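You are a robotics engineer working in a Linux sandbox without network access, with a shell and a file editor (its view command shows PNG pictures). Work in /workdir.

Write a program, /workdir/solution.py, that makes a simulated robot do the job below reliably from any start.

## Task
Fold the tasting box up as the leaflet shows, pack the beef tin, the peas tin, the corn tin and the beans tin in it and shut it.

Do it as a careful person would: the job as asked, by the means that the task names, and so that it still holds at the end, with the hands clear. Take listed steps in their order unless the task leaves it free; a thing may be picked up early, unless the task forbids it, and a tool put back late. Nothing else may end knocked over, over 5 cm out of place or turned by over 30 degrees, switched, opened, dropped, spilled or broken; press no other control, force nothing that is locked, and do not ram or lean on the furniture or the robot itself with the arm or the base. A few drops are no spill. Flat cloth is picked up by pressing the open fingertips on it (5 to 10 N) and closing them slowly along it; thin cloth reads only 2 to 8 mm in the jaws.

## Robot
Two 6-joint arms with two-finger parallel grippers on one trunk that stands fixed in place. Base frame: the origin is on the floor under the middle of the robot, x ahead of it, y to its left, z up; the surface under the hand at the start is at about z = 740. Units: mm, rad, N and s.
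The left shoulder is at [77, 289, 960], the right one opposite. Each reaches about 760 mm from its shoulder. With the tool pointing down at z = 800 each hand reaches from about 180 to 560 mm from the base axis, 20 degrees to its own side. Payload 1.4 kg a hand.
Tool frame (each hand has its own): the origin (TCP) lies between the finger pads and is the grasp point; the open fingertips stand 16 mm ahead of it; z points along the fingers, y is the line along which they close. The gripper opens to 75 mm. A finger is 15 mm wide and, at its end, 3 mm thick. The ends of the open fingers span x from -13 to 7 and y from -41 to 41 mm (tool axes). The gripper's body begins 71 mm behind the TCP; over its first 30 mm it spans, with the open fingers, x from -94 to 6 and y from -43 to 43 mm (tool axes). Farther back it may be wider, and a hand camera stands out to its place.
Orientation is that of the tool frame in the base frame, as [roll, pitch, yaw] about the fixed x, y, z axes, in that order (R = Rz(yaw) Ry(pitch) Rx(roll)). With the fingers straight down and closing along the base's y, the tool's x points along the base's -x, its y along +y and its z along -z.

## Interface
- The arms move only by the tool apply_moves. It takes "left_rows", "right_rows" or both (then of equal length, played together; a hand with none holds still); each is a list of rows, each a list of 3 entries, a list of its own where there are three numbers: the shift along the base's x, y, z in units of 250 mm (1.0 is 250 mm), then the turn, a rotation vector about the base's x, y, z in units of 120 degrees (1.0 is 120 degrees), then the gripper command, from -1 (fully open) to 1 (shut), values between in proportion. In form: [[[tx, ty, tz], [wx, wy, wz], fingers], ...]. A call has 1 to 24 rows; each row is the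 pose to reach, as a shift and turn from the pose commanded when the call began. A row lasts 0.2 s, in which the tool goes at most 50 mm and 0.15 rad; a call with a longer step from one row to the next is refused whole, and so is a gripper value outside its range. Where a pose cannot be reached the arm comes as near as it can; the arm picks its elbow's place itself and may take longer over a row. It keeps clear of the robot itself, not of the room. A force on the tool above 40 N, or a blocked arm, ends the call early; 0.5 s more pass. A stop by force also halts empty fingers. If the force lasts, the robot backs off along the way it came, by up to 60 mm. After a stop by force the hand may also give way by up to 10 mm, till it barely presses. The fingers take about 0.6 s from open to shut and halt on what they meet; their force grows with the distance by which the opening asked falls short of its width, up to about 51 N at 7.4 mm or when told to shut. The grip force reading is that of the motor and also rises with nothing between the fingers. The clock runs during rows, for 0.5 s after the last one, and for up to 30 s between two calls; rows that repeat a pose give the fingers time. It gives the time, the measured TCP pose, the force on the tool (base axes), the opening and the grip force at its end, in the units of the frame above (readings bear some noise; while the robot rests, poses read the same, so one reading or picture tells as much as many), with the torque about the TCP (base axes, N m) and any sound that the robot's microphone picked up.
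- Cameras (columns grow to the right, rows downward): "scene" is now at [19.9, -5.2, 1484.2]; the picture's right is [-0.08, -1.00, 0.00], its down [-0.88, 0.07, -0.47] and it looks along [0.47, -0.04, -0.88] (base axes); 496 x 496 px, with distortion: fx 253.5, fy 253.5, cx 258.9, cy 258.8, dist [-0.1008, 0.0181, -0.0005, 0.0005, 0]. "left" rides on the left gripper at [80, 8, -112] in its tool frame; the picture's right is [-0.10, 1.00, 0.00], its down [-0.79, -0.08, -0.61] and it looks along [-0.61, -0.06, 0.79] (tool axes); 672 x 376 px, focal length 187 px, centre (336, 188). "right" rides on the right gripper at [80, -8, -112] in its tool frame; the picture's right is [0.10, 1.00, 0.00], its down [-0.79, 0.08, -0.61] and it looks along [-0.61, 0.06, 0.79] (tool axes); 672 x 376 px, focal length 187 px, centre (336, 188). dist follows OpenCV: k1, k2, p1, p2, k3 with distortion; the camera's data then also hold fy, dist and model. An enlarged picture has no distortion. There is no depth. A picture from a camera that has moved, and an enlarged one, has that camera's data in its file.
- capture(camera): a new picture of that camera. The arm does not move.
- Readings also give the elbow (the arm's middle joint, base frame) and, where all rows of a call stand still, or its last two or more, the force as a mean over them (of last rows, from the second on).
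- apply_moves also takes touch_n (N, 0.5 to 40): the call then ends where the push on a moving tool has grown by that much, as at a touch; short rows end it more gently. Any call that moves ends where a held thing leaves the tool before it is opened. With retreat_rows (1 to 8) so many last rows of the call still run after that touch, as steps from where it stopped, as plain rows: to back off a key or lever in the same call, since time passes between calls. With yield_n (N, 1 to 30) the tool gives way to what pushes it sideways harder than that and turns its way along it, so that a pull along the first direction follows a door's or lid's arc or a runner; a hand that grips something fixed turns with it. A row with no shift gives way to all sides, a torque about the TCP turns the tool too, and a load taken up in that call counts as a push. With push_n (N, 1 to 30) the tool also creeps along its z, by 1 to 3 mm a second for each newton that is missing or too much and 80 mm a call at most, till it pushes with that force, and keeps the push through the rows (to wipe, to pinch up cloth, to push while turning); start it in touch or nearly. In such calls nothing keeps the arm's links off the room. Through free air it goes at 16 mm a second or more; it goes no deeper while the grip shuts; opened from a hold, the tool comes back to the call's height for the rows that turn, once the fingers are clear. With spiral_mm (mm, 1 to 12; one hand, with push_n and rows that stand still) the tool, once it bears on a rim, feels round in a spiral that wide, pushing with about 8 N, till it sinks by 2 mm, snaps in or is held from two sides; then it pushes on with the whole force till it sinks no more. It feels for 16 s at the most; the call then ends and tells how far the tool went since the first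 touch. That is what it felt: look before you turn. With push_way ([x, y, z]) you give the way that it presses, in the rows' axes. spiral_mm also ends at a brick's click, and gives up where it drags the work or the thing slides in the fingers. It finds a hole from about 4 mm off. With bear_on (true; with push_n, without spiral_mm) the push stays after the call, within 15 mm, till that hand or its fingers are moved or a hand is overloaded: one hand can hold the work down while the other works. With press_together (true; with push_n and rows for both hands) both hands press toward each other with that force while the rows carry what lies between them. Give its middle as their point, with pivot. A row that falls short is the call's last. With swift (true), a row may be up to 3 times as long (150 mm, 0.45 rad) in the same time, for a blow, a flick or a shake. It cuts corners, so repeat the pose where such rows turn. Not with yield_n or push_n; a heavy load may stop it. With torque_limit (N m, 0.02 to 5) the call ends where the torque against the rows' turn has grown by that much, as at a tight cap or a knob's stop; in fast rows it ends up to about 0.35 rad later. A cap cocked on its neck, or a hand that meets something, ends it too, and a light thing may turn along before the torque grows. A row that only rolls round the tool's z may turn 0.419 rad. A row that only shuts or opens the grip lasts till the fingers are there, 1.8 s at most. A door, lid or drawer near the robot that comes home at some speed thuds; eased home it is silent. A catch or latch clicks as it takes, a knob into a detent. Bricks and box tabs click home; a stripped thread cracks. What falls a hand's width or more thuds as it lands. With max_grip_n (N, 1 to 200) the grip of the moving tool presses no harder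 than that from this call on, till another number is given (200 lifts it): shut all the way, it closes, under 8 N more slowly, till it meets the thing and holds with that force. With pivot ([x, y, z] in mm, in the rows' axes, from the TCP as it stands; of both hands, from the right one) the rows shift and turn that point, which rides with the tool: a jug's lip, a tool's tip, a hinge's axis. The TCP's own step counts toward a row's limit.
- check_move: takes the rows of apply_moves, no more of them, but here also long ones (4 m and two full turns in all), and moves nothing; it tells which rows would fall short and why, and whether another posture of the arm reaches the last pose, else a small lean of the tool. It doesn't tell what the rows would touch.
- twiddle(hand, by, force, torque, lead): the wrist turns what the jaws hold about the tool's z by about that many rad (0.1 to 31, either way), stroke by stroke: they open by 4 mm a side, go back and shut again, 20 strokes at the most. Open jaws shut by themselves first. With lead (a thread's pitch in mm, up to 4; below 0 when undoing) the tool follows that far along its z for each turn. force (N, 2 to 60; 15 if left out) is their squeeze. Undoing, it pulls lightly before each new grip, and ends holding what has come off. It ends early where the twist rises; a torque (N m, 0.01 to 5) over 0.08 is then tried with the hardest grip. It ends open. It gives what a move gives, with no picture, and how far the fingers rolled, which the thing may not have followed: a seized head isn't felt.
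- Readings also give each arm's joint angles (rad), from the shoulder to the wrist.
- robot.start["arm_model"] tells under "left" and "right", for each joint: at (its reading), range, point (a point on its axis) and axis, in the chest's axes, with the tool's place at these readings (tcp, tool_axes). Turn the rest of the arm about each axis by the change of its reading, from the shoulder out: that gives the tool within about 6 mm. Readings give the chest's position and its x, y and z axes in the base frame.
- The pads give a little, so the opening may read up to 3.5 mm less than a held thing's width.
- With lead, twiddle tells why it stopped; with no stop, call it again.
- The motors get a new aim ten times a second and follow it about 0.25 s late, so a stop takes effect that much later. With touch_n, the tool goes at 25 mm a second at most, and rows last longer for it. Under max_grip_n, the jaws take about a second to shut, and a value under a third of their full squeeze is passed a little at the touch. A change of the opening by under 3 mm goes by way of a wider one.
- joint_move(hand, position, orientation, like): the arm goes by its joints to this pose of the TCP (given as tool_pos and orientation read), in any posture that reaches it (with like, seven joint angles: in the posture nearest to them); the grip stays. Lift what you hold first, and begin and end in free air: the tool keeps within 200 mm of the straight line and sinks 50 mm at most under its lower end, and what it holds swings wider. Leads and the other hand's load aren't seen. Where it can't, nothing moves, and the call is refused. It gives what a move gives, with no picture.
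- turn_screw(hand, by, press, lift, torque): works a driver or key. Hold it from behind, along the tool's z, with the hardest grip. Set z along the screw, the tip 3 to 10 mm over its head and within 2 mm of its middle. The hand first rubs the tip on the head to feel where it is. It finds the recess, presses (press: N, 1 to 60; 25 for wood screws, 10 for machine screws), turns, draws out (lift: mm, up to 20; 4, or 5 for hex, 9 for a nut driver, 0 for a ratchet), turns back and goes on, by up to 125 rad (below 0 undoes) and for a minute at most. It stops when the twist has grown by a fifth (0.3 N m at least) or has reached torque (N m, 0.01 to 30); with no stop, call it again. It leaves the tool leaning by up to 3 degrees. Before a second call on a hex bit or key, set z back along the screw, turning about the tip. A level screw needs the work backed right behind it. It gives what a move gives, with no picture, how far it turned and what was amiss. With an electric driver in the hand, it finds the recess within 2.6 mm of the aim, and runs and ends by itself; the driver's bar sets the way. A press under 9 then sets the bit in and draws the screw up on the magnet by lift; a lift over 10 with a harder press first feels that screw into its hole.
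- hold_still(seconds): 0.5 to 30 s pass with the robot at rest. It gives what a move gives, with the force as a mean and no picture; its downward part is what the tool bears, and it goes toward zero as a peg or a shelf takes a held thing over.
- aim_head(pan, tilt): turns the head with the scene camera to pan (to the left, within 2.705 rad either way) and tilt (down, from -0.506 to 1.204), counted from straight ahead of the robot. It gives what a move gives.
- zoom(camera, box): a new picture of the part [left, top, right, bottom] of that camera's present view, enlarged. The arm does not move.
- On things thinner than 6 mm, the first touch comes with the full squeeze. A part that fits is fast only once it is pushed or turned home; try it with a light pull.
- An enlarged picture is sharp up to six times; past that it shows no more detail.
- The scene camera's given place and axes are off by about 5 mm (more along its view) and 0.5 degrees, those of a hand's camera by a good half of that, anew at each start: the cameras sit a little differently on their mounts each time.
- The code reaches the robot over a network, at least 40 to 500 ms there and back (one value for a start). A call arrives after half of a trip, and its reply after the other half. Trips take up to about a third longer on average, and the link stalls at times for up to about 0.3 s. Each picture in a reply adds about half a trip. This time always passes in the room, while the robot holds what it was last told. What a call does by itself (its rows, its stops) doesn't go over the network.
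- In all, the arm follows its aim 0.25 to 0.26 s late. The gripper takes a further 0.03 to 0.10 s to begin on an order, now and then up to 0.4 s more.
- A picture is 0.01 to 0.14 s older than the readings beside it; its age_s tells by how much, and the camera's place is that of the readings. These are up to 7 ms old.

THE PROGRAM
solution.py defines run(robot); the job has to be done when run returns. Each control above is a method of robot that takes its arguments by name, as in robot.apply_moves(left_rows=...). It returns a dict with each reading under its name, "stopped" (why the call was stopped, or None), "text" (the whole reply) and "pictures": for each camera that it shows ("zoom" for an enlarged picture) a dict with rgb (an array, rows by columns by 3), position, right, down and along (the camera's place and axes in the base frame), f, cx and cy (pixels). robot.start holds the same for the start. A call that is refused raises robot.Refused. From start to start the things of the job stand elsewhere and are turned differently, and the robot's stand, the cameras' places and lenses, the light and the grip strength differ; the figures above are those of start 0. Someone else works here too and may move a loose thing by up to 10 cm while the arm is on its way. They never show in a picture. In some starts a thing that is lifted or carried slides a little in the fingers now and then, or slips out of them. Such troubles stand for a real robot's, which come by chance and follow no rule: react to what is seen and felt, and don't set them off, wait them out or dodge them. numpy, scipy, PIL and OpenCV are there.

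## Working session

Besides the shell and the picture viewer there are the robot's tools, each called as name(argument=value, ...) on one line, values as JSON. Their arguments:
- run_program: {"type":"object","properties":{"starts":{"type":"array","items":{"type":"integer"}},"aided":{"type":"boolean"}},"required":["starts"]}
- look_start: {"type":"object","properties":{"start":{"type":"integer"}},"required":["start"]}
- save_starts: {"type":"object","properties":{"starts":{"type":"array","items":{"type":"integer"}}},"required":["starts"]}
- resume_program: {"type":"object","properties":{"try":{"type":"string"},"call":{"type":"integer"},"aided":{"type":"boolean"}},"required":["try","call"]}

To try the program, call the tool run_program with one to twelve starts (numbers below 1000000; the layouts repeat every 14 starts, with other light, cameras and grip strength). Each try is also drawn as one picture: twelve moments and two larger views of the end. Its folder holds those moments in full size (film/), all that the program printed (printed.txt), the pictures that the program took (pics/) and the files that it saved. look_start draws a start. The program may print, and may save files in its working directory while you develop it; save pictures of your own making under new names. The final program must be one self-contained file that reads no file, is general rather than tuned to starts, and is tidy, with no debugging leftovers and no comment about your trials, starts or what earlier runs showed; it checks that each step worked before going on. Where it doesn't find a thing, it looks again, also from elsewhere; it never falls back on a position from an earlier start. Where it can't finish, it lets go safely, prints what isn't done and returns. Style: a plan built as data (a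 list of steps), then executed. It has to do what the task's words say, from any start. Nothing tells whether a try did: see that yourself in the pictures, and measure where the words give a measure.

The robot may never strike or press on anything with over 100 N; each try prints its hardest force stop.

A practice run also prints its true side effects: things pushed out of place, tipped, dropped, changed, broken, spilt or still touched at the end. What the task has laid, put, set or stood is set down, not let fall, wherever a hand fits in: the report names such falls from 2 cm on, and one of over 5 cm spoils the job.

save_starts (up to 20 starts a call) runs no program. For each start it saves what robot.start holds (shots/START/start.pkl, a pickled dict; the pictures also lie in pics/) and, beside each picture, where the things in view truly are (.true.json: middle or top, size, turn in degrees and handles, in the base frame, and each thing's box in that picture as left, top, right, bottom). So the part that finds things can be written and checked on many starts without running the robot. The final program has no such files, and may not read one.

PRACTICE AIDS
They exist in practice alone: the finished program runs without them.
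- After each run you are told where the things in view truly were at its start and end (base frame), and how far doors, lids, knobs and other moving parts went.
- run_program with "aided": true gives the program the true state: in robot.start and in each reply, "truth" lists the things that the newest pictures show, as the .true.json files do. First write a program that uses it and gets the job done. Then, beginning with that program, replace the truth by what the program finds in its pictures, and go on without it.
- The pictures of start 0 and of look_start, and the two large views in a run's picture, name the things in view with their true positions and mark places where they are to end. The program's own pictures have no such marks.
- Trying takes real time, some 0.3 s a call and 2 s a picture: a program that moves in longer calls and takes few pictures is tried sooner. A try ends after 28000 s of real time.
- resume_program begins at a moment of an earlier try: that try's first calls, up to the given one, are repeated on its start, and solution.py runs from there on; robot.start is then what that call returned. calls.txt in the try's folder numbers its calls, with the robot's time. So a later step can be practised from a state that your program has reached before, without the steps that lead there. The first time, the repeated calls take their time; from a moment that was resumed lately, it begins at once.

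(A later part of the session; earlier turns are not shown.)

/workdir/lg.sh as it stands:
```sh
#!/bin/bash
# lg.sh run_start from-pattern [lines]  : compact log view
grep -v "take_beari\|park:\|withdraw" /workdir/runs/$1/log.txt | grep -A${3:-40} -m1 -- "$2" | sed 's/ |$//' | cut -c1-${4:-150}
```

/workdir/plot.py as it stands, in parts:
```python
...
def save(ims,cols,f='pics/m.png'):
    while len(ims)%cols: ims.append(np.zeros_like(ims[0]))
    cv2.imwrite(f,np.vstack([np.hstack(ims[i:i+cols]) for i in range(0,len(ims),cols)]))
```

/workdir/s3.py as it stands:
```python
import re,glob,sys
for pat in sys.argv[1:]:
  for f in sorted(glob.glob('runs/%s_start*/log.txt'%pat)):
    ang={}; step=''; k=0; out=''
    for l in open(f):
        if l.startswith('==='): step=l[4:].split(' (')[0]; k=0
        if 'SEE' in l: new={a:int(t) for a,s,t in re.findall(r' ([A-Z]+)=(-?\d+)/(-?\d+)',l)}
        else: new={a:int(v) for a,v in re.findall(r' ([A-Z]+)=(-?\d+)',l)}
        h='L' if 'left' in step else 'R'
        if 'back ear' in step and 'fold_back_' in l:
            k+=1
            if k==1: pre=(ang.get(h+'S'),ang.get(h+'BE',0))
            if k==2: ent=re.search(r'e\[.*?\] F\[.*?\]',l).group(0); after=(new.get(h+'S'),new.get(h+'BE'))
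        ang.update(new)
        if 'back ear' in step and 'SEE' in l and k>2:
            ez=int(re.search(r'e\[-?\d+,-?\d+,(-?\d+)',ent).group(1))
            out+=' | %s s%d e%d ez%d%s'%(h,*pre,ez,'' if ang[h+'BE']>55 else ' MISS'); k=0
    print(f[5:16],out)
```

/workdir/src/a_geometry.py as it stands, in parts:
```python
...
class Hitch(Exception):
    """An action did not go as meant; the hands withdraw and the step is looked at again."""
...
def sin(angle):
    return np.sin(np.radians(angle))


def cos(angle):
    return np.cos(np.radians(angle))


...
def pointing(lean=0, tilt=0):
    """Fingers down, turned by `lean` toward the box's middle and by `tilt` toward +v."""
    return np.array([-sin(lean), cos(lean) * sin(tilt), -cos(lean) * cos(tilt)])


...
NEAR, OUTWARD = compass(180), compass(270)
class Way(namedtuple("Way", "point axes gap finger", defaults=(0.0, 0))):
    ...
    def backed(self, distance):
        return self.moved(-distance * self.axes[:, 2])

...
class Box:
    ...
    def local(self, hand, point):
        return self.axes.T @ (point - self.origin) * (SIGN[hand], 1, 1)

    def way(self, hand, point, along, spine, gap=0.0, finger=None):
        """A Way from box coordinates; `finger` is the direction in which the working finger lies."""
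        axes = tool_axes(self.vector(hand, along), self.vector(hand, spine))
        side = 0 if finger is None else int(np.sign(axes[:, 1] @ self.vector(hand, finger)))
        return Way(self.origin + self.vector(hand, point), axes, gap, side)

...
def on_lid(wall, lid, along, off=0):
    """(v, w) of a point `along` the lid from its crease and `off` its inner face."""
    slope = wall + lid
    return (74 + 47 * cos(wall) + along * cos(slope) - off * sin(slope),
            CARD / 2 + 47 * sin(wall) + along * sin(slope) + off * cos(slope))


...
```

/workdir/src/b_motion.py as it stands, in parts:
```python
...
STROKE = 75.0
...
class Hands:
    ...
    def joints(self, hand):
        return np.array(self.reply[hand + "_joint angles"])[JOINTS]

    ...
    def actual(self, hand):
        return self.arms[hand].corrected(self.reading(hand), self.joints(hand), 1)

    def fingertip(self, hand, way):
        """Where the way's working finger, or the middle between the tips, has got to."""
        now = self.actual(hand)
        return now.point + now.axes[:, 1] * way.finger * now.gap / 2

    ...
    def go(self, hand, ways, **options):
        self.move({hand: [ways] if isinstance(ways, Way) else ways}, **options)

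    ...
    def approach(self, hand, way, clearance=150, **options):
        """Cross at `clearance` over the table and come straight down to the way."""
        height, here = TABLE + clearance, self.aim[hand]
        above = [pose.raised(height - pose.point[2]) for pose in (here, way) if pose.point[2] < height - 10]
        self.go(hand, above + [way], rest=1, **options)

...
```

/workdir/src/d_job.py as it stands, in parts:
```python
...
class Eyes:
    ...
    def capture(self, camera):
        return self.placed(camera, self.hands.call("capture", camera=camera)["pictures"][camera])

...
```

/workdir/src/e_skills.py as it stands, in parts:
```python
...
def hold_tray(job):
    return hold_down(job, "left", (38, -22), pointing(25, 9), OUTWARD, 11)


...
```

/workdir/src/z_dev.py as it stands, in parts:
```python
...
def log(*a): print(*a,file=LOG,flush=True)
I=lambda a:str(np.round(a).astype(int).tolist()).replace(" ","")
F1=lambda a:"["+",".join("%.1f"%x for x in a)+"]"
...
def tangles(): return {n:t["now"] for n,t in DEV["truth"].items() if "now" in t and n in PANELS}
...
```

run_program(starts=[101,106,107,57,59,61], aided=true)

```text
start 101: the program ran to its end; ended at 1085 s after 638 calls; force stops 0; side effects: none; picture: runs/087_start101/film.png
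truly, at the start (base frame, mm): tasting box middle [362.0, 69.0, 741.0], turned -96.0 degrees; beef tin middle [397.0, 423.0, 750.0], turned -14.0 degrees; tasting box inside top [364.0, 69.0, 743.0], turned -96.0 degrees; peas tin middle [481.0, 334.0, 750.0], turned -24.0 degrees; corn tin middle [393.0, -199.0, 750.0], turned 69.0 degrees; beans tin middle [522.0, -176.0, 750.0], turned -7.0 degrees; tasting box right front ear middle [252.0, -30.0, 741.0], turned to -0.0 degrees (shut 90.0, open 0.0); tasting box right side middle [351.0, -41.0, 741.0], turned to 0.0 degrees (shut 90.0, open 0.0); tasting box front wall middle [265.0, 79.0, 741.0], turned to -0.0 degrees (shut 90.0, open 0.0); tasting box wall top middle [238.0, 81.0, 741.0], turned to -0.0 degrees (shut 90.0, open 0.0); tasting box inner wall middle [212.0, 84.0, 741.0], turned to -0.0 degrees (shut 90.0, open 0.0); tasting box right back ear middle [448.0, -50.0, 741.0], turned to 0.0 degrees (shut 90.0, open 0.0); tasting box left front ear middle [274.0, 188.0, 741.0], turned to -0.0 degrees (shut 90.0, open 0.0); tasting box left side middle [374.0, 178.0, 741.0], turned to 0.0 degrees (shut 90.0, open 0.0); tasting box back wall middle [460.0, 59.0, 741.0], turned to -0.0 degrees (shut 90.0, open 0.0); tasting box left back ear middle [470.0, 168.0, 741.0], turned to 0.0 degrees (shut 90.0, open 0.0)
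truly, at the end (base frame, mm): tasting box middle [355.0, -9.0, 741.0], turned -90.0 degrees; beef tin middle [397.0, 423.0, 750.0], turned -14.0 degrees; tasting box inside top [356.0, -9.0, 743.0], turned -90.0 degrees; peas tin middle [481.0, 334.0, 750.0], turned -24.0 degrees; corn tin middle [389.0, -236.0, 750.0], turned 62.0 degrees; beans tin middle [504.0, -250.0, 750.0], turned -14.0 degrees; cup bracket middle [559.0, -555.0, 744.0], turned -90.0 degrees; catch beaker middle [616.0, -440.0, 779.0], turned -90.0 degrees; tasting box right side middle [355.0, -96.0, 765.0], turned to 89.2 degrees (shut 90.0, open 0.0); tasting box left side middle [354.0, 78.0, 765.0], turned to 89.0 degrees (shut 90.0, open 0.0); tasting box left front ear middle [283.0, 48.0, 766.0], turned to 89.6 degrees (shut 90.0, open 0.0); tasting box right back ear middle [425.0, -69.0, 765.0], turned to 92.4 degrees (shut 90.0, open 0.0); tasting box left back ear middle [425.0, 52.0, 765.0], turned to 90.6 degrees (shut 90.0, open 0.0)
truly, parts that move: tasting box right front ear turns from 90 (shut) to 0 (open) degrees: -0 at the start, -24.7 to 133.5 on the way, 89.6 at the end; tasting box right side turns from 90 (shut) to 0 (open) degrees: 0 at the start, 0 to 145.5 on the way, 89.2 at the end; tasting box front wall turns from 90 (shut) to 0 (open) degrees: -0 at the start, -0 to 90.6 on the way, 89.4 at the end; tasting box wall top turns from 90 (shut) to 0 (open) degrees: -0 at the start, -0 to 89.7 on the way, 85.5 at the end; tasting box inner wall turns from 90 (shut) to 0 (open) degrees: -0 at the start, -0 to 110.6 on the way, 93.6 at the end; tasting box right back ear turns from 90 (shut) to 0 (open) degrees: 0 at the start, -24.7 to 167.1 on the way, 92.4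 at the end; tasting box left front ear turns from 90 (shut) to 0 (open) degrees: -0 at the start, -41.5 to 134.4 on the way, 89.6 at the end; tasting box left side turns from 90 (shut) to 0 (open) degrees: 0 at the start, -0.1 to 150.4 on the way, 89 at the end
fold the tuck flap: the finger has missed the lid's end
Not done: fold the tuck flap; pack the beef tin; pack the peas tin; pack the corn tin; pack the beans tin; shut the lid; press the lid home

start 106: the program ran to its end; ended at 1066 s after 605 calls; force stops 0; side effects: none; picture: runs/087_start106/film.png
truly, at the start (base frame, mm): tasting box middle [424.0, 60.0, 741.0], turned -120.0 degrees; beef tin middle [556.0, 295.0, 750.0], turned -176.0 degrees; tasting box inside top [425.0, 59.0, 743.0], turned -120.0 degrees; peas tin middle [413.0, 386.0, 750.0], turned -164.0 degrees; corn tin middle [317.0, -182.0, 750.0], turned 77.0 degrees; beans tin middle [485.0, -217.0, 750.0], turned 159.0 degrees; tasting box left front ear middle [392.0, 205.0, 741.0], turned to -0.0 degrees (shut 90.0, open 0.0); tasting box inner wall middle [293.0, 135.0, 741.0], turned to 0.0 degrees (shut 90.0, open 0.0); tasting box wall top middle [316.0, 121.0, 741.0], turned to -0.0 degrees (shut 90.0, open 0.0); tasting box front wall middle [339.0, 108.0, 741.0], turned to -0.0 degrees (shut 90.0, open 0.0); tasting box left side middle [479.0, 155.0, 741.0], turned to 0.0 degrees (shut 90.0, open 0.0); tasting box right front ear middle [283.0, 14.0, 741.0], turned to -0.0 degrees (shut 90.0, open 0.0); tasting box right side middle [369.0, -36.0, 741.0], turned to 0.0 degrees (shut 90.0, open 0.0); tasting box left back ear middle [563.0, 107.0, 741.0], turned to 0.0 degrees (shut 90.0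, open 0.0); tasting box right back ear middle [454.0, -84.0, 741.0], turned to 0.0 degrees (shut 90.0, open 0.0); tasting box back wall middle [509.0, 11.0, 741.0], turned to -0.0 degrees (shut 90.0, open 0.0)
truly, at the end (base frame, mm): tasting box middle [343.0, -16.0, 741.0], turned -89.0 degrees; beef tin middle [487.0, 299.0, 750.0], turned -175.0 degrees; tasting box inside top [345.0, -16.0, 743.0], turned -89.0 degrees; peas tin middle [413.0, 386.0, 750.0], turned -164.0 degrees; corn tin middle [331.0, -242.0, 750.0], turned 63.0 degrees; beans tin middle [483.0, -241.0, 750.0], turned 156.0 degrees; tasting box right side middle [345.0, -103.0, 765.0], turned to 89.7 degrees (shut 90.0, open 0.0); tasting box left side middle [342.0, 71.0, 765.0], turned to 89.1 degrees (shut 90.0, open 0.0); cup bracket middle [609.0, -605.0, 744.0], turned -90.0 degrees; tasting box right back ear middle [412.0, -75.0, 765.0], turned to 95.5 degrees (shut 90.0, open 0.0)
truly, parts that move: tasting box left front ear turns from 90 (shut) to 0 (open) degrees: -0 at the start, -37.8 to 131.5 on the way, 89.6 at the end; tasting box inner wall turns from 90 (shut) to 0 (open) degrees: 0 at the start, 0 to 104.7 on the way, 90.8 at the end; tasting box wall top turns from 90 (shut) to 0 (open) degrees: -0 at the start, -0 to 92.6 on the way, 88.3 at the end; tasting box front wall turns from 90 (shut) to 0 (open) degrees: -0 at the start, -0 to 90.7 on the way, 89.4 at the end; tasting box left side turns from 90 (shut) to 0 (open) degrees: 0 at the start, 0 to 149.6 on the way, 89.1 at the end; tasting box right front ear turns from 90 (shut) to 0 (open) degrees: -0 at the start, -28.7 to 133.2 on the way, 89.6 at the end; tasting box right side turns from 90 (shut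) to 0 (open) degrees: 0 at the start, 0 to 147.3 on the way, 89.7 at the end; tasting box left back ear turns from 90 (shut) to 0 (open) degrees: 0 at the start, -37.8 to 172 on the way, 92.3 at the end
Not done: fold the tuck flap; pack the beef tin; pack the peas tin; pack the corn tin; pack the beans tin; shut the lid; press the lid home

start 107: the program ran to its end; ended at 955 s after 582 calls; force stops 0; side effects: none; picture: runs/087_start107/film.png
truly, at the start (base frame, mm): tasting box middle [453.0, 103.0, 741.0], turned -79.0 degrees; beef tin middle [384.0, 313.0, 750.0], turned 84.0 degrees; tasting box inside top [455.0, 104.0, 743.0], turned -79.0 degrees; peas tin middle [579.0, 364.0, 750.0], turned 95.0 degrees; corn tin middle [381.0, -211.0, 750.0], turned 140.0 degrees; beans tin middle [677.0, -216.0, 750.0], turned -61.0 degrees; tasting box right front ear middle [375.0, -23.0, 741.0], turned to -0.0 degrees (shut 90.0, open 0.0); tasting box inner wall middle [305.0, 76.0, 741.0], turned to -0.0 degrees (shut 90.0, open 0.0); tasting box wall top middle [331.0, 80.0, 741.0], turned to -0.0 degrees (shut 90.0, open 0.0); tasting box front wall middle [357.0, 85.0, 741.0], turned to -0.0 degrees (shut 90.0, open 0.0); tasting box right side middle [473.0, -5.0, 741.0], turned to 0.0 degrees (shut 90.0, open 0.0); tasting box left front ear middle [335.0, 193.0, 741.0], turned to -0.0 degrees (shut 90.0, open 0.0); tasting box left side middle [433.0, 212.0, 741.0], turned to 0.0 degrees (shut 90.0, open 0.0); tasting box right back ear middle [569.0, 13.0, 741.0], turned to 0.0 degrees (shut 90.0, open 0.0); tasting box back wall middle [549.0, 121.0, 741.0], turned to -0.0 degrees (shut 90.0, open 0.0); tasting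 box left back ear middle [528.0, 229.0, 741.0], turned to 0.0 degrees (shut 90.0, open 0.0)
truly, at the end (base frame, mm): tasting box middle [361.0, -4.0, 741.0], turned -90.0 degrees; beef tin middle [384.0, 313.0, 750.0], turned 84.0 degrees; tasting box inside top [363.0, -4.0, 743.0], turned -90.0 degrees; peas tin middle [490.0, 353.0, 750.0], turned 95.0 degrees; corn tin middle [380.0, -238.0, 750.0], turned 136.0 degrees; beans tin middle [504.0, -269.0, 750.0], turned -66.0 degrees; tasting box right side middle [361.0, -90.0, 765.0], turned to 89.3 degrees (shut 90.0, open 0.0); tasting box left side middle [361.0, 83.0, 765.0], turned to 89.1 degrees (shut 90.0, open 0.0); tasting box right back ear middle [431.0, -64.0, 765.0], turned to 92.4 degrees (shut 90.0, open 0.0)
truly, parts that move: tasting box right front ear turns from 90 (shut) to 0 (open) degrees: -0 at the start, -28.4 to 129.9 on the way, 89.6 at the end; tasting box inner wall turns from 90 (shut) to 0 (open) degrees: -0 at the start, -0 to 108.7 on the way, 89.8 at the end; tasting box wall top turns from 90 (shut) to 0 (open) degrees: -0 at the start, -0 to 98.8 on the way, 89.3 at the end; tasting box front wall turns from 90 (shut) to 0 (open) degrees: -0 at the start, -0.1 to 90.7 on the way, 89.4 at the end; tasting box right side turns from 90 (shut) to 0 (open) degrees: 0 at the start, -0.1 to 147.2 on the way, 89.3 at the end; tasting box left front ear turns from 90 (shut) to 0 (open) degrees: -0 at the start, -28.6 to 130.2 on the way, 89.6 at the end; tasting box left side turns from 90 (shut) to 0 (open) degrees: 0 at the start, 0 to 147.1 on the way, 89.1 at the end; tasting box right back ear turns from 90 (shut) to 0 (open) degrees: 0 at the start, -28.4 to 172 on the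 way, 92.4 at the end
Not done: fold the tuck flap; pack the beef tin; pack the peas tin; pack the corn tin; pack the beans tin; shut the lid; press the lid home

start 57: the program ran to its end; ended at 1341 s after 711 calls; force stops 0; side effects: none; picture: runs/087_start57/film.png
truly, at the start (base frame, mm): tasting box middle [331.0, -46.0, 741.0], turned -88.0 degrees; beef tin middle [201.0, 180.0, 750.0], turned -178.0 degrees; tasting box inside top [333.0, -46.0, 743.0], turned -88.0 degrees; peas tin middle [455.0, 154.0, 750.0], turned 141.0 degrees; corn tin middle [505.0, -322.0, 750.0], turned -162.0 degrees; beans tin middle [352.0, -255.0, 750.0], turned 107.0 degrees; tasting box left front ear middle [227.0, 60.0, 741.0], turned to -0.0 degrees (shut 90.0, open 0.0); tasting box left side middle [327.0, 64.0, 741.0], turned to 0.0 degrees (shut 90.0, open 0.0); tasting box right side middle [335.0, -156.0, 741.0], turned to 0.0 degrees (shut 90.0, open 0.0); tasting box front wall middle [233.0, -50.0, 741.0], turned to -0.0 degrees (shut 90.0, open 0.0); tasting box wall top middle [207.0, -51.0, 741.0], turned to -0.0 degrees (shut 90.0, open 0.0); tasting box right front ear middle [235.0, -160.0, 741.0], turned to -0.0 degrees (shut 90.0, open 0.0); tasting box inner wall middle [180.0, -52.0, 741.0], turned to 0.0 degrees (shut 90.0, open 0.0); tasting box right back ear middle [432.0, -152.0, 741.0], turned to 0.0 degrees (shut 90.0, open 0.0); tasting box left back ear middle [424.0, 68.0, 741.0], turned to 0.0 degrees (shut 90.0, open 0.0); tasting box back wall middle [429.0, -42.0, 741.0], turned to -0.0 degrees (shut 90.0, open 0.0)
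truly, at the end (base frame, mm): tasting box middle [341.0, 16.0, 741.0], turned -84.0 degrees; beef tin middle [338.0, 247.0, 750.0], turned -153.0 degrees; tasting box inside top [343.0, 16.0, 743.0], turned -84.0 degrees; peas tin middle [459.0, 248.0, 750.0], turned 155.0 degrees; corn tin middle [505.0, -322.0, 750.0], turned -162.0 degrees; beans tin middle [352.0, -255.0, 750.0], turned 107.0 degrees; catch beaker middle [566.0, -540.0, 779.0], turned -90.0 degrees; cup bracket middle [509.0, -655.0, 744.0], turned -90.0 degrees; tasting box left side middle [332.0, 103.0, 765.0], turned to 89.2 degrees (shut 90.0, open 0.0); tasting box right side middle [351.0, -70.0, 765.0], turned to 89.8 degrees (shut 90.0, open 0.0); tasting box left front ear middle [264.0, 66.0, 765.0], turned to 89.6 degrees (shut 90.0, open 0.0); tasting box right front ear middle [277.0, -48.0, 765.0], turned to 89.6 degrees (shut 90.0, open 0.0); tasting box left lid wing middle [495.0, 113.0, 819.0], turned to 98.9 degrees (shut 90.0, open 0.0); tasting box left back ear middle [404.0, 84.0, 765.0], turned to 91.1 degrees (shut 90.0, open 0.0)
truly, parts that move: tasting box left front ear turns from 90 (shut) to 0 (open) degrees: -0 at the start, -38.7 to 133.3 on the way, 89.6 at the end; tasting box left side turns from 90 (shut) to 0 (open) degrees: 0 at the start, -0.1 to 149.7 on the way, 89.2 at the end; tasting box right side turns from 90 (shut) to 0 (open) degrees: 0 at the start, 0 to 151.1 on the way, 89.8 at the end; tasting box front wall turns from 90 (shut) to 0 (open) degrees: -0 at the start, -0 to 90.7 on the way, 89.4 at the end; tasting box wall top turns from 90 (shut) to 0 (open) degrees: -0 at the start, -0 to 96.3 on the way, 89.9 at the end; tasting box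 right front ear turns from 90 (shut) to 0 (open) degrees: -0 at the start, -43.8 to 134 on the way, 89.6 at the end; tasting box inner wall turns from 90 (shut) to 0 (open) degrees: 0 at the start, 0 to 106.5 on the way, 89.2 at the end; tasting box right back ear turns from 90 (shut) to 0 (open) degrees: 0 at the start, -43.8 to 172 on the way, 91.1 at the end
the card keeps slipping off the finger as the right wing is loosened
Not done: fold the tuck flap; pack the beef tin; pack the peas tin; pack the corn tin; pack the beans tin; shut the lid; press the lid home

start 59: the program ran to its end; ended at 1185 s after 635 calls; force stops 0; side effects: none; picture: runs/087_start59/film.png
truly, at the start (base frame, mm): tasting box middle [362.0, 69.0, 741.0], turned -96.0 degrees; beef tin middle [397.0, 423.0, 750.0], turned -14.0 degrees; tasting box inside top [364.0, 69.0, 743.0], turned -96.0 degrees; peas tin middle [481.0, 334.0, 750.0], turned -24.0 degrees; corn tin middle [393.0, -199.0, 750.0], turned 69.0 degrees; beans tin middle [522.0, -176.0, 750.0], turned -7.0 degrees; tasting box right side middle [351.0, -41.0, 741.0], turned to 0.0 degrees (shut 90.0, open 0.0); tasting box right front ear middle [252.0, -30.0, 741.0], turned to -0.0 degrees (shut 90.0, open 0.0); tasting box left side middle [374.0, 178.0, 741.0], turned to 0.0 degrees (shut 90.0, open 0.0); tasting box left front ear middle [274.0, 188.0, 741.0], turned to -0.0 degrees (shut 90.0, open 0.0); tasting box right back ear middle [448.0, -50.0, 741.0], turned to 0.0 degrees (shut 90.0, open 0.0); tasting box left back ear middle [470.0, 168.0, 741.0], turned to 0.0 degrees (shut 90.0, open 0.0); tasting box front wall middle [265.0, 79.0, 741.0], turned to -0.0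 degrees (shut 90.0, open 0.0); tasting box wall top middle [238.0, 81.0, 741.0], turned to -0.0 degrees (shut 90.0, open 0.0); tasting box inner wall middle [212.0, 84.0, 741.0], turned to -0.0 degrees (shut 90.0, open 0.0); tasting box back wall middle [460.0, 59.0, 741.0], turned to -0.0 degrees (shut 90.0, open 0.0)
truly, at the end (base frame, mm): tasting box middle [355.0, -12.0, 741.0], turned -89.0 degrees; beef tin middle [397.0, 423.0, 750.0], turned -14.0 degrees; tasting box inside top [357.0, -12.0, 743.0], turned -89.0 degrees; peas tin middle [481.0, 334.0, 750.0], turned -24.0 degrees; corn tin middle [390.0, -238.0, 750.0], turned 62.0 degrees; beans tin middle [505.0, -250.0, 750.0], turned -12.0 degrees; cup bracket middle [559.0, -555.0, 744.0], turned -90.0 degrees; catch beaker middle [616.0, -440.0, 779.0], turned -90.0 degrees; tasting box right side middle [357.0, -99.0, 765.0], turned to 89.6 degrees (shut 90.0, open 0.0); tasting box left side middle [353.0, 75.0, 765.0], turned to 89.2 degrees (shut 90.0, open 0.0); tasting box left front ear middle [283.0, 44.0, 765.0], turned to 89.6 degrees (shut 90.0, open 0.0); tasting box right back ear middle [427.0, -71.0, 765.0], turned to 89.5 degrees (shut 90.0, open 0.0); tasting box left back ear middle [424.0, 50.0, 765.0], turned to 91.8 degrees (shut 90.0, open 0.0)
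truly, parts that move: tasting box right side turns from 90 (shut) to 0 (open) degrees: 0 at the start, 0 to 147.4 on the way, 89.6 at the end; tasting box right front ear turns from 90 (shut) to 0 (open) degrees: -0 at the start, -29.3 to 133.8 on the way, 89.6 at the end; tasting box left side turns from 90 (shut) to 0 (open) degrees: 0 at the start, 0 to 148.9 on the way, 89.2 at the end; tasting box left front ear turns from 90 (shut) to 0 (open) degrees: -0 at the start, -34.6 to 134.8 on the way, 89.6 at the end; tasting box right back ear turns from 90 (shut) to 0 (open) degrees: 0 at the start, -29.2 to 172.1 on the way, 89.5 at the end; tasting box left back ear turns from 90 (shut) to 0 (open) degrees: 0 at the start, -34.5 to 172 on the way, 91.8 at the end; tasting box front wall turns from 90 (shut) to 0 (open) degrees: -0 at the start, -0 to 90.7 on the way, 89.4 at the end; tasting box wall top turns from 90 (shut) to 0 (open) degrees: -0 at the start, -0 to 98.3 on the way, 89.3 at the end
fold the tuck flap: the finger has missed the lid's end
Not done: fold the tuck flap; pack the beef tin; pack the peas tin; pack the corn tin; pack the beans tin; shut the lid; press the lid home

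start 61: the program ran to its end; ended at 945 s after 586 calls; force stops 0; side effects: none; picture: runs/087_start61/film.png
truly, at the start (base frame, mm): tasting box middle [408.0, -23.0, 741.0], turned -102.0 degrees; beef tin middle [224.0, 186.0, 750.0], turned -104.0 degrees; tasting box inside top [410.0, -23.0, 743.0], turned -102.0 degrees; peas tin middle [476.0, 233.0, 750.0], turned 138.0 degrees; corn tin middle [229.0, -258.0, 750.0], turned -36.0 degrees; beans tin middle [447.0, -228.0, 750.0], turned 74.0 degrees; tasting box right side middle [385.0, -131.0, 741.0], turned to 0.0 degrees (shut 90.0, open 0.0); tasting box right front ear middle [287.0, -110.0, 741.0], turned to -0.0 degrees (shut 90.0, open 0.0); tasting box left front ear middle [333.0, 106.0, 741.0], turned to -0.0 degrees (shut 90.0, open 0.0); tasting box right back ear middle [480.0, -151.0, 741.0], turned to 0.0 degrees (shut 90.0, open 0.0); tasting box left side middle [431.0, 85.0, 741.0], turned to 0.0 degrees (shut 90.0, open 0.0); tasting box wall top middle [286.0, 3.0, 741.0], turned to -0.0 degrees (shut 90.0, open 0.0); tasting box inner wall middle [260.0, 9.0, 741.0], turned to 0.0 degrees (shut 90.0, open 0.0); tasting box front wall middle [312.0, -2.0, 741.0], turned to -0.0 degrees (shut 90.0, open 0.0); tasting box back wall middle [504.0, -43.0, 741.0], turned to -0.0 degrees (shut 90.0, open 0.0); tasting box right lid wing middle [576.0, -161.0, 741.0], turned to 0.0 degrees (shut 90.0, open 0.0)
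truly, at the end (base frame, mm): tasting box middle [342.0, 3.0, 741.0], turned -90.0 degrees; beef tin middle [334.0, 240.0, 750.0], turned -80.0 degrees; tasting box inside top [344.0, 3.0, 743.0], turned -90.0 degrees; peas tin middle [476.0, 233.0, 750.0], turned 138.0 degrees; corn tin middle [341.0, -239.0, 750.0], turned -39.0 degrees; beans tin middle [447.0, -228.0, 750.0], turned 74.0 degrees; catch beaker middle [566.0, -540.0, 779.0], turned -90.0 degrees; cup bracket middle [509.0, -655.0, 744.0], turned -90.0 degrees; tasting box left side middle [343.0, 90.0, 765.0], turned to 88.7 degrees (shut 90.0, open 0.0); tasting box right side middle [342.0, -83.0, 765.0], turned to 89.0 degrees (shut 90.0, open 0.0); tasting box right front ear middle [271.0, -54.0, 766.0], turned to 89.6 degrees (shut 90.0, open 0.0); tasting box left back ear middle [413.0, 64.0, 766.0], turned to 91.3 degrees (shut 90.0, open 0.0); tasting box right back ear middle [411.0, -57.0, 765.0], turned to 93.7 degrees (shut 90.0, open 0.0)
truly, parts that move: tasting box right side turns from 90 (shut) to 0 (open) degrees: 0 at the start, 0 to 149.5 on the way, 89 at the end; tasting box right front ear turns from 90 (shut) to 0 (open) degrees: -0 at the start, -37.4 to 132.1 on the way, 89.6 at the end; tasting box left front ear turns from 90 (shut) to 0 (open) degrees: -0 at the start, -33.4 to 131.5 on the way, 89.6 at the end; tasting box right back ear turns from 90 (shut) to 0 (open) degrees: 0 at the start, -37.4 to 166.6 on the way, 93.7 at the end; tasting box left side turns from 90 (shut) to 0 (open) degrees: 0 at the start, 0 to 148.6 on the way, 88.7 at the end; tasting box wall top turns from 90 (shut) to 0 (open) degrees: -0 at the start, -0 to 86.8 on the way, 76.3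 at the end; tasting box inner wall turns from 90 (shut) to 0 (open) degrees: 0 at the start, 0 to 110.1 on the way, 102.6 at the end; tasting box front wall turns from 90 (shut) to 0 (open) degrees: -0 at the start, -0 to 90.6 on the way, 89.6 at the end
Not done: fold the tuck flap; pack the beef tin; pack the peas tin; pack the corn tin; pack the beans tin; shut the lid; press the lid home
```

```bash
cd /workdir; python3 s3.py 087; grep -h "^!!\|^END" runs/087_start*/log.txt | cut -c1-200; ./lg.sh 087_start101 "=== fold the tuck" 70 170
```

```text
087_start10  | L s80 e-19 ez2 | R s79 e-9 ez3
087_start10  | L s80 e-18 ez1 | R s82 e-11 ez3
087_start10  | L s76 e-11 ez2 | R s81 e-10 ez1
087_start57  | L s79 e-18 ez3 | R s86 e-21 ez2
087_start59  | L s79 e-16 ez4 | R s83 e-11 ez2
087_start61  | L s78 e-16 ez3 | R s83 e-16 ez2
!! fold the tuck flap: the finger has missed the lid's end
!! Not done: fold the tuck flap; pack the beef tin; pack the peas tin; pack the corn tin; pack the beans tin; shut the lid; press the lid home
END call 638, 1504 s real {'LFE': 90, 'LS': 89, 'LBE': 91, 'IW': 94, 'WT': 86, 'FW': 89, 'RFE': 90, 'RS': 89, 'BW': 29, 'LW': 99, 'LID': -1, 'RBE': 92, 'RW': 92, 'TK': 66}
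!! Not done: fold the tuck flap; pack the beef tin; pack the peas tin; pack the corn tin; pack the beans tin; shut the lid; press the lid home
END call 605, 1483 s real {'LFE': 90, 'IW': 91, 'WT': 88, 'FW': 89, 'LS': 89, 'RBE': 96, 'LBE': 92, 'BW': 28, 'RFE': 90, 'RS': 90, 'LW': 98, 'LID': -1, 'RW': 91, 'TK': 65}
!! Not done: fold the tuck flap; pack the beef tin; pack the peas tin; pack the corn tin; pack the beans tin; shut the lid; press the lid home
END call 582, 1337 s real {'LFE': 90, 'LS': 89, 'LBE': 90, 'IW': 90, 'WT': 89, 'FW': 89, 'BW': 29, 'RS': 89, 'RFE': 90, 'RBE': 92, 'LID': 0, 'LW': 95, 'RW': 90, 'TK': 63}
!! the card keeps slipping off the finger as the right wing is loosened
!! Not done: fold the tuck flap; pack the beef tin; pack the peas tin; pack the corn tin; pack the beans tin; shut the lid; press the lid home
END call 711, 1876 s real {'RFE': 90, 'RS': 90, 'RBE': 91, 'LFE': 90, 'LS': 89, 'FW': 89, 'WT': 90, 'IW': 89, 'LBE': 91, 'LW': 99, 'BW': 24, 'LID': 14, 'TK': 62, 'RW': 91}
!! fold the tuck flap: the finger has missed the lid's end
!! Not done: fold the tuck flap; pack the beef tin; pack the peas tin; pack the corn tin; pack the beans tin; shut the lid; press the lid home
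END call 635, 1605 s real {'LFE': 90, 'LS': 89, 'LBE': 92, 'IW': 90, 'WT': 89, 'FW': 89, 'RFE': 90, 'RS': 90, 'BW': 28, 'LW': 98, 'LID': -1, 'RBE': 90, 'RW': 92, 'TK': 66}
!! Not done: fold the tuck flap; pack the beef tin; pack the peas tin; pack the corn tin; pack the beans tin; shut the lid; press the lid home
END call 586, 1363 s real {'RFE': 90, 'RS': 89, 'LFE': 90, 'RBE': 94, 'LS': 89, 'LBE': 91, 'FW': 90, 'WT': 76, 'IW': 103, 'BW': 28, 'LW': 98, 'LID': -1, 'TK': 64, 'RW': 92}
=== fold the tuck flap (call 556, 1340 s real, 985 s robot)
=== raise the back wall (call 556, 1340 s real, 985 s robot)
[557] hold_down:1091 l p[-40,-24,61] e[-2,-2,1] F[0,0,2] o0
[558] hold_down:1092 l p[-40,-23,16] e[-2,-1,1] F[0,0,2] o0
[559] hold_down:1093 l p[-41,-24,3] e[-3,-2,-12] F[-5,-5,24] o0
[560] SEE [345.5,-3.5,0.6] d[-6.5,0.5,-0.4] mis0.4 WT=90/86 RW=97/91 1s
[561] fold_tuck:1916 r p[73,247,133] e[3,1,1] F[2,-6,-1] o74
   PEEK above far [73,283,138] end [272,102] lean 40 tilt 8 BW 27 LID -0 TK 0 [352,-4,1]
[564] fold_tuck:1917 r p[27,249,81] e[1,-3,2] F[3,-7,0] o74 | BW=27
   PEEK start far [26,286,86] end [272,102] lean 40 tilt 7 BW 27 LID -0 TK 0 [352,-5,1]
[567] fold_tuck:1923 r p[28,84,193] e[0,3,-1] F[2,-2,-1] o36 | BW=30
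   PEEK hooked far [28,101,195] end [268,110] lean 20 tilt 7 BW 30 LID -0 TK 0 [352,-5,1]
[570] fold_tuck:1924 r p[29,96,194] e[-1,3,0] F[2,-4,-1] o24
[571] fold_tuck:1924 r p[32,91,191] e[1,1,-2] F[-4,4,2] o24
[572] fold_tuck:1924 r p[30,93,194] e[0,2,-1] F[1,-3,-1] o24
   PEEK settled far [30,105,195] end [268,110] lean 20 tilt 2 BW 30 LID -0 TK 0 [353,-5,1]
[575] fold_tuck:1925 r p[31,91,192] e[2,0,-3] F[-2,2,0] o0
!! fold the tuck flap: the finger has missed the lid's end
[576] free_hand:1683 r p[37,94,220] e[-1,4,1] F[3,-4,-1] o0
[577] free_hand:1683 l p[-45,-20,79] e[5,7,-3] F[0,0,-1] o0
[581] SEE [346.0,-5.0,0.6] d[-7.0,0.0,-0.4] mis0.4 WT=90/86 BW=28/30 TK=-3/0 RW=97/92 2s
=== raise the back wall (call 581, 1395 s real, 1021 s robot)
[582] hold_down:1091 l p[-41,-23,62] e[-3,-1,2] F[0,-1,2] o0
[583] hold_down:1092 l p[-41,-24,15] e[-3,-2,0] F[0,0,2] o0
[584] hold_down:1093 l p[-42,-25,2] e[-4,-3,-13] F[-7,-7,28] o0
[585] SEE [346.0,-4.5,0.5] d[-7.0,0.5,-0.5] mis0.3 WT=90/86 RW=97/92 2s
[586] fold_tuck:1916 r p[73,246,133] e[3,2,-1] F[0,-5,0] o75 | box[353,-6,1]
   PEEK above far [73,284,137] end [272,102] lean 40 tilt 7 BW 27 LID -1 TK 0 [353,-6,1]
[589] fold_tuck:1917 r p[25,250,83] e[0,-1,3] F[2,-3,1] o75 | BW=27
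   PEEK start far [25,287,87] end [272,102] lean 40 tilt 6 BW 27 LID -1 TK 0 [353,-6,1]
[592] fold_tuck:1921 r p[30,221,68] e[2,-7,-6] F[-2,5,-1] o75
   PEEK s0.0 far [30,258,72] end [272,102] lean 38 tilt 6 BW 27 LID -1 TK 0 [353,-6,1]
[595] fold_tuck:1921 r p[26,224,99] e[-2,11,4] F[-1,7,0] o75
   PEEK s0.5 far [26,261,109] end [272,101] lean 35 tilt 15 BW 27 LID -1 TK 0 [353,-6,1]
[598] fold_tuck:1921 r p[27,208,119] e[-1,12,5] F[-2,7,1] o75
   PEEK s1.0 far [27,244,131] end [271,104] lean 31 tilt 19 BW 27 LID 0 TK 0 [353,-6,1]
[601] fold_tuck:1921 r p[26,194,135] e[-2,11,4] F[-1,6,1] o75 | LID=2
   PEEK s1.5 far [26,229,148] end [269,108] lean 27 tilt 20 BW 27 LID 2 TK 0 [353,-6,1]
[604] fold_tuck:1921 r p[25,178,152] e[-3,11,5] F[2,1,0] o71
   PEEK s2.0 far [25,211,164] end [267,111] lean 23 tilt 21 BW 27 LID 3 TK 0 [353,-6,1]
[607] fold_tuck:1921 r p[23,161,167] e[-5,14,4] F[0,3,0] o63 | LID=4
   PEEK s2.5 far [23,191,178] end [265,114] lean 22 tilt 19 BW 27 LID 4 TK 0 [353,-6,1]
[610] fold_tuck:1921 r p[24,134,179] e[-4,9,2] F[-2,4,2] o56
   PEEK s3.0 far [24,160,187] end [263,117] lean 21 tilt 16 BW 27 LID 5 TK 0 [353,-6,1]
[613] fold_tuck:1921 r p[26,111,188] e[-2,8,1] F[-1,2,0] o46 | LID=6
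   PEEK s3.5 far [26,134,193] end [261,120] lean 20 tilt 12 BW 27 LID 6 TK 0 [353,-7,1]
[616] fold_tuck:1921 r p[27,88,195] e[-1,8,1] F[-2,4,3] o36 | BW=76
   PEEK s4.0 far [26,106,198] end [103,221] lean 20 tilt 8 BW 76 LID 8 TK 0 [353,-7,1]
[619] fold_tuck:1924 r p[28,98,196] e[-2,5,2] F[3,-4,-1] o24
[620] fold_tuck:1924 r p[32,90,190] e[0,1,-1] F[-3,5,2] o24
[621] fold_tuck:1924 r p[30,93,196] e[0,3,1] F[3,-5,-2] o24
   PEEK settled far [30,105,196] end [104,221] lean 20 tilt 3 BW 77 LID 7 TK 1 [353,-7,1]
[624] fold_tuck:1925 r p[30,93,196] e[0,2,1] F[-2,4,4] o2 | LID=8 TK=7
[625] fold_tuck:1929 r p[30,115,189] e[0,0,1] F[-2,3,4] o2 | LID=12 TK=32
[626] fold_tuck:1929 r p[31,150,172] e[1,0,1] F[-3,3,2] o2 | LID=8 TK=64
[627] fold_tuck:1929 r p[32,178,149] e[2,-1,0] F[-1,0,2] o2 | LID=6 TK=88 box[354,-8,0]
[628] fold_tuck:1929 r p[31,195,130] e[1,-2,0] F[-1,0,2] o2 | TK=103
[629] fold_tuck:1929 r p[32,202,118] e[1,-2,-1] F[1,0,3] o2 | LID=3 TK=116
[630] fold_tuck:1929 r p[32,210,105] e[1,-1,-2] F[3,-4,2] o2 | TK=128
[631] fold_tuck:1930 r p[32,210,107] e[1,0,-1] F[1,0,2] o70 | LID=-1 TK=66
[632] fold_tuck:1931 r p[101,209,216] e[0,3,9] F[-1,3,-2] o70 | BW=29
[633] free_hand:1681 r p[110,183,210] e[1,0,-4] F[-1,3,-2] o75
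[634] free_hand:1683 l p[-46,-22,79] e[5,6,-3] F[1,0,-2] o0
[638] SEE [348.2,-8.8,-0.1] d[-6.8,0.2,-0.1] mis0.3 WT=90/86 BW=26/29 TK=69/66 RW=97/92 2s
stopped for practice
!! Not done: fold the tuck flap; pack the beef tin; pack the peas tin; pack the corn tin; pack the beans tin; shut the lid; press the lid home
spent {'apply_moves': 1244, 'joint_move': 52, 'aim_head': 1, 'capture': 63, 'zoom': 93} cpu 52
END call 638, 1504 s real {'LFE': 90, 'LS': 89, 'LBE': 91, 'IW': 94, 'WT': 86, 'FW': 89, 'RFE': 90, 'RS': 89, 'BW': 29, 'LW': 99, 'LID': -1, 'RBE': 92, 'RW': 92, 'TK': 66
```

```bash
cd /workdir; for s in 59 106 107 57 61; do echo $s; grep "PEEK" runs/087_start$s/log.txt; done; ls runs/087_start101/*.png
```

```text
59
   PEEK above far [72,280,141] end [268,109] lean 39 tilt 8 BW 29 LID -0 TK 0 [352,-8,2]
   PEEK start far [24,281,91] end [268,109] lean 40 tilt 7 BW 29 LID -0 TK 0 [353,-8,2]
   PEEK hooked far [29,101,193] end [258,125] lean 20 tilt 6 BW 34 LID -0 TK 0 [353,-8,2]
   PEEK settled far [29,105,196] end [258,125] lean 20 tilt 3 BW 34 LID -0 TK 0 [353,-9,2]
   PEEK above far [73,273,144] end [263,118] lean 39 tilt 7 BW 32 LID -0 TK 0 [353,-9,2]
   PEEK start far [24,278,97] end [262,119] lean 40 tilt 6 BW 32 LID -0 TK 0 [353,-9,2]
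   PEEK s0.0 far [30,250,91] end [263,119] lean 38 tilt 7 BW 32 LID -0 TK 0 [353,-9,2]
   PEEK s0.5 far [27,253,114] end [263,119] lean 34 tilt 14 BW 32 LID -0 TK 0 [353,-10,2]
   PEEK s1.0 far [29,242,128] end [261,121] lean 30 tilt 18 BW 32 LID 0 TK 0 [354,-10,2]
   PEEK s1.5 far [25,226,146] end [259,124] lean 27 tilt 19 BW 32 LID 2 TK 0 [354,-10,2]
   PEEK s2.0 far [25,208,161] end [257,127] lean 23 tilt 20 BW 32 LID 3 TK 0 [354,-10,2]
   PEEK s2.5 far [25,184,173] end [256,129] lean 22 tilt 17 BW 32 LID 4 TK 0 [354,-10,2]
   PEEK s3.0 far [26,156,185] end [254,131] lean 21 tilt 15 BW 32 LID 5 TK 0 [354,-10,1]
   PEEK s3.5 far [28,131,191] end [124,218] lean 20 tilt 11 BW 72 LID 6 TK 1 [354,-10,1]
   PEEK s4.0 far [28,104,195] end [99,222] lean 20 tilt 7 BW 78 LID 7 TK 1 [354,-10,1]
   PEEK settled far [29,106,196] end [104,221] lean 20 tilt 3 BW 77 LID 6 TK 1 [354,-11,1]
106
   PEEK above far [72,285,139] end [269,108] lean 40 tilt 9 BW 29 LID -0 TK 0 [341,-13,2]
   PEEK start far [24,287,87] end [270,106] lean 41 tilt 7 BW 29 LID -1 TK 0 [341,-13,2]
   PEEK hooked far [24,107,198] end [254,130] lean 21 tilt 8 BW 29 LID 8 TK 2 [341,-13,2]
   PEEK settled far [29,106,197] end [106,221] lean 20 tilt 3 BW 76 LID 7 TK 2 [342,-14,2]
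107
   PEEK above far [75,277,150] end [267,112] lean 41 tilt 12 BW 30 LID -0 TK 0 [361,-2,0]
   PEEK start far [27,280,95] end [267,112] lean 42 tilt 11 BW 30 LID -0 TK 0 [361,-2,0]
   PEEK hooked far [26,108,198] end [253,132] lean 21 tilt 8 BW 30 LID 8 TK 0 [361,-2,0]
   PEEK settled far [29,106,197] end [255,130] lean 20 tilt 3 BW 30 LID 6 TK 1 [361,-3,0]
57
   PEEK above far [79,277,153] end [264,116] lean 41 tilt 17 BW 31 LID -0 TK 0 [340,18,6]
   PEEK start far [30,282,98] end [265,114] lean 43 tilt 17 BW 31 LID -1 TK 0 [340,18,6]
   PEEK hooked far [29,103,195] end [98,222] lean 20 tilt 7 BW 78 LID 7 TK 2 [340,17,6]
   PEEK settled far [29,106,197] end [104,221] lean 20 tilt 3 BW 77 LID 6 TK 2 [340,17,6]
61
   PEEK above far [72,284,139] end [270,105] lean 40 tilt 10 BW 28 LID -0 TK 0 [341,6,0]
   PEEK start far [26,288,87] end [271,104] lean 41 tilt 10 BW 28 LID -1 TK 0 [341,6,0]
   PEEK hooked far [24,109,198] end [255,129] lean 21 tilt 8 BW 28 LID 8 TK 2 [341,5,0]
   PEEK settled far [29,106,196] end [258,125] lean 20 tilt 3 BW 28 LID 7 TK 2 [341,5,0]
runs/087_start101/film.png
runs/087_start101/peek_563_above.png
runs/087_start101/peek_566_start.png
runs/087_start101/peek_569_hooked.png
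runs/087_start101/peek_574_settled.png
runs/087_start101/peek_588_above.png
runs/087_start101/peek_591_start.png
runs/087_start101/peek_594_s0.0.png
runs/087_start101/peek_597_s0.5.png
runs/087_start101/peek_600_s1.0.png
runs/087_start101/peek_603_s1.5.png
runs/087_start101/peek_606_s2.0.png
runs/087_start101/peek_609_s2.5.png
runs/087_start101/peek_612_s3.0.png
runs/087_start101/peek_615_s3.5.png
runs/087_start101/peek_618_s4.0.png
runs/087_start101/peek_623_settled.png
```

```bash
cd /workdir; python3 -c "
from PIL import Image
import glob
fs=['peek_566_start','peek_569_hooked','peek_594_s0.0','peek_597_s0.5','peek_603_s1.5','peek_618_s4.0']
im=Image.new('RGB',(672*2,376*3))
for i,f in enumerate(fs): im.paste(Image.open('runs/087_start101/%s.png'%f),(672*(i%2),376*(i//2)))
im.resize((1008,846)).save('v.png')"; for s in 59 106 107 57 61; do echo $s; grep "fold_tuck" runs/087_start$s/log.txt | head -4 | cut -c1-100; done; grep -A22 "missed" runs/087_start59/log.txt | grep fold_tuck | cut -c1-100
```

```text
59
[558] fold_tuck:1916 r p[72,243,137] e[2,2,-1] F[1,-5,-1] o75 |
[561] fold_tuck:1917 r p[24,244,87] e[-1,-3,3] F[2,-7,0] o75 | BW=29
[564] fold_tuck:1923 r p[29,83,191] e[1,3,-4] F[-1,1,0] o36 | BW=34
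[567] fold_tuck:1924 r p[30,95,195] e[0,3,1] F[3,-4,-2] o24 |
106
[577] fold_tuck:1916 r p[72,248,134] e[1,2,2] F[1,-3,1] o75 |
[580] fold_tuck:1917 r p[24,250,82] e[-1,-2,3] F[2,-7,0] o75 |
[583] fold_tuck:1923 r p[25,90,195] e[-3,9,1] F[0,3,1] o36 | LID=8 TK=2
[586] fold_tuck:1924 r p[29,97,196] e[-1,4,3] F[2,-4,-2] o24 |
107
[554] fold_tuck:1916 r p[73,240,144] e[2,1,3] F[0,1,2] o75 |
[557] fold_tuck:1917 r p[26,244,88] e[0,-3,1] F[2,-7,0] o75 |
[560] fold_tuck:1923 r p[26,90,196] e[-2,10,2] F[-2,4,2] o36 | LID=8
[563] fold_tuck:1924 r p[28,99,196] e[-2,6,2] F[0,-2,1] o24 |
57
[682] fold_tuck:1916 r p[76,241,144] e[3,0,4] F[1,0,1] o75 |
[685] fold_tuck:1917 r p[28,245,90] e[0,-2,2] F[2,-6,0] o75 |
[688] fold_tuck:1923 r p[29,85,193] e[1,5,-2] F[2,-2,-1] o36 | BW=78 LID=7 TK=2
[691] fold_tuck:1924 r p[30,99,197] e[0,6,3] F[1,0,2] o24 | BW=76
61
[558] fold_tuck:1916 r p[71,247,133] e[1,1,2] F[1,-5,0] o74 |
[561] fold_tuck:1917 r p[26,251,81] e[0,-2,3] F[2,-6,-1] o74 |
[564] fold_tuck:1923 r p[24,91,196] e[-4,11,1] F[-1,1,0] o36 | LID=8
[567] fold_tuck:1924 r p[28,97,195] e[-2,5,1] F[3,-4,-2] o24 |
[583] fold_tuck:1916 r p[73,236,140] e[3,1,-3] F[0,-2,-1] o75 | BW=32
[586] fold_tuck:1917 r p[24,241,93] e[-1,-1,3] F[3,-6,0] o75 |
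[589] fold_tuck:1921 r p[30,213,87] e[2,-6,-3] F[-2,4,0] o75 |
[592] fold_tuck:1921 r p[27,216,105] e[-1,8,3] F[-1,8,2] o75 |
[595] fold_tuck:1921 r p[29,207,117] e[1,10,3] F[0,6,2] o75 |
[598] fold_tuck:1921 r p[25,191,134] e[-3,8,2] F[0,3,0] o75 | LID=2
[601] fold_tuck:1921 r p[25,175,149] e[-3,8,2] F[-4,6,1] o70 |
```

View /workdir/v.png

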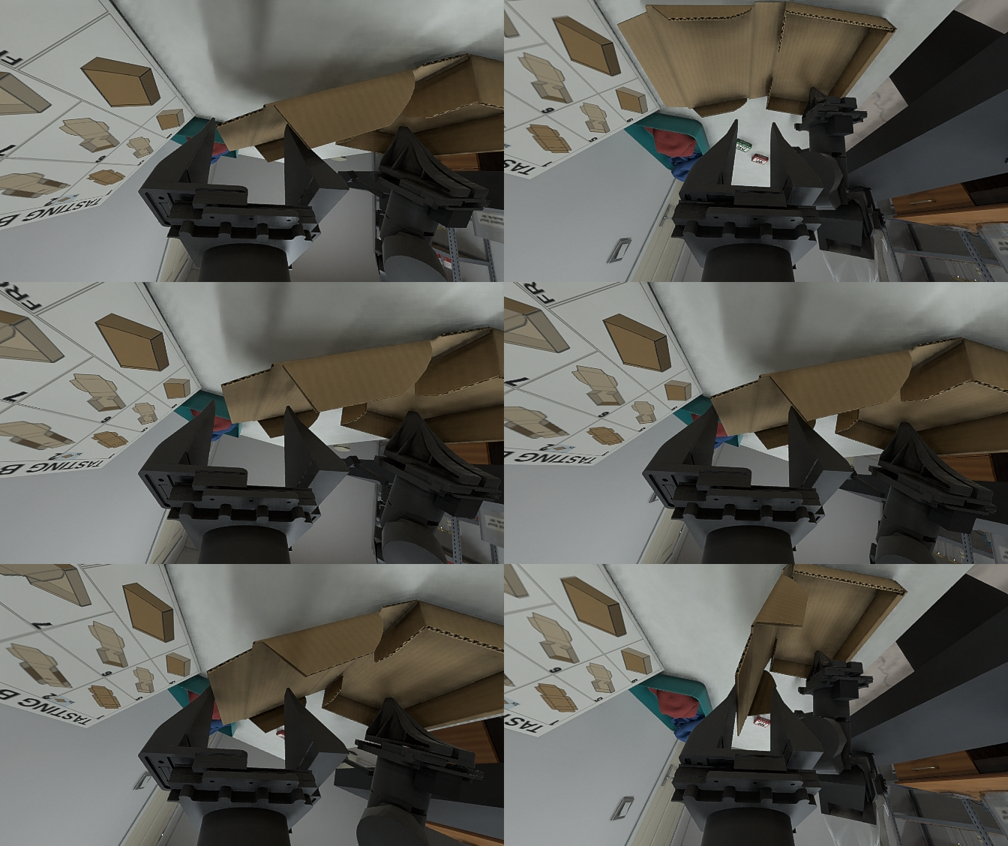

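```bash
cd /workdir; cat > x12.py <<'EOF'
def probe(job):
    hands, hand = job.hands, "right"
    box = hold_tray(job)
    slope = box["back wall"] + 0.75 * box["lid"]
    def hook(wall, push, lean, tilt, gap):
        v, w = on_lid(wall, 0, 175)
        point = 28, v + 26 * sin(tilt) - push, w - 26
        return box.way(hand, point, pointing(lean, tilt), OUTWARD, gap, finger=(0, 1, 0))
    def peek(tag):
        q=job.eyes.capture(hand); t=tangles(); a,b,c=t["back wall"],t["lid"],t["tuck"]
        ax=box.axes.T@hands.actual(hand).axes[:,2]
        log("   PEEK",tag,"far",I(box.local(hand,hands.fingertip(hand,hook(30,0,20,0,75)))),"lean %.0f tilt %.0f"%(-np.degrees(np.arcsin(ax[0])),np.degrees(np.arctan2(ax[1],-ax[2]))),"BW %.0f LID %.0f TK %.0f"%(a,b,c),F1(hands.joints(hand)))
        Image.fromarray(q.shot["rgb"]).save("peek_%d_%s.png"%(DEV["n"],tag))
    start = box.way(hand, (25, *on_lid(slope, 0, 175 - 56 / cos(slope))), pointing(40, 7), OUTWARD, STROKE, finger=(0, -1, 0))
    S=[hook(*s) for s in ((slope, 10, 38, 9, STROKE), (max(42, slope), 14, 30, 16, STROKE),(55, 9, 22, 18, 70), (70, 5, 20, 14, 55), (84, 2, 20, 6, 36))]
    N=[hook(*s) for s in ((slope, 12, 38, 9, STROKE), (max(42, slope), 19, 30, 16, STROKE),(55, 14, 22, 18, 70), (70, 8, 20, 14, 55), (84, 2, 20, 6, 36))]
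    hands.approach(hand, start.backed(70), clearance=190)
    for tag,k in (("fast",5),("fast",1),("fast",2),("fast",3),("new",5),("slow",5),("new",5),("fast",5)):
        hands.go(hand, start, step=20, rest=1)
        if tag=="fast": hands.go(hand,S[:k],step=15,rest=1)
        if tag=="slow": hands.go(hand,S[:k],step=8,rest=1)
        if tag=="new": hands.go(hand,N[0],step=6,rest=1); hands.go(hand,N[1:],step=9,rest=1)
        peek(tag+str(k))
        hands.go(hand,S[:k][::-1]+[start,start.backed(70)],step=15,slack=90)
    raise Hitch("probe over")
PLAN=[s._replace(act=probe) if "tuck flap" in s.name else s for s in PLAN]
EOF
./mk.py TRIES=1 STOP_AFTER="'tuck'" exp=x12.py "resume=087_start101:tuck"
```

```text
resume at call 556 fold the tuck flap
```

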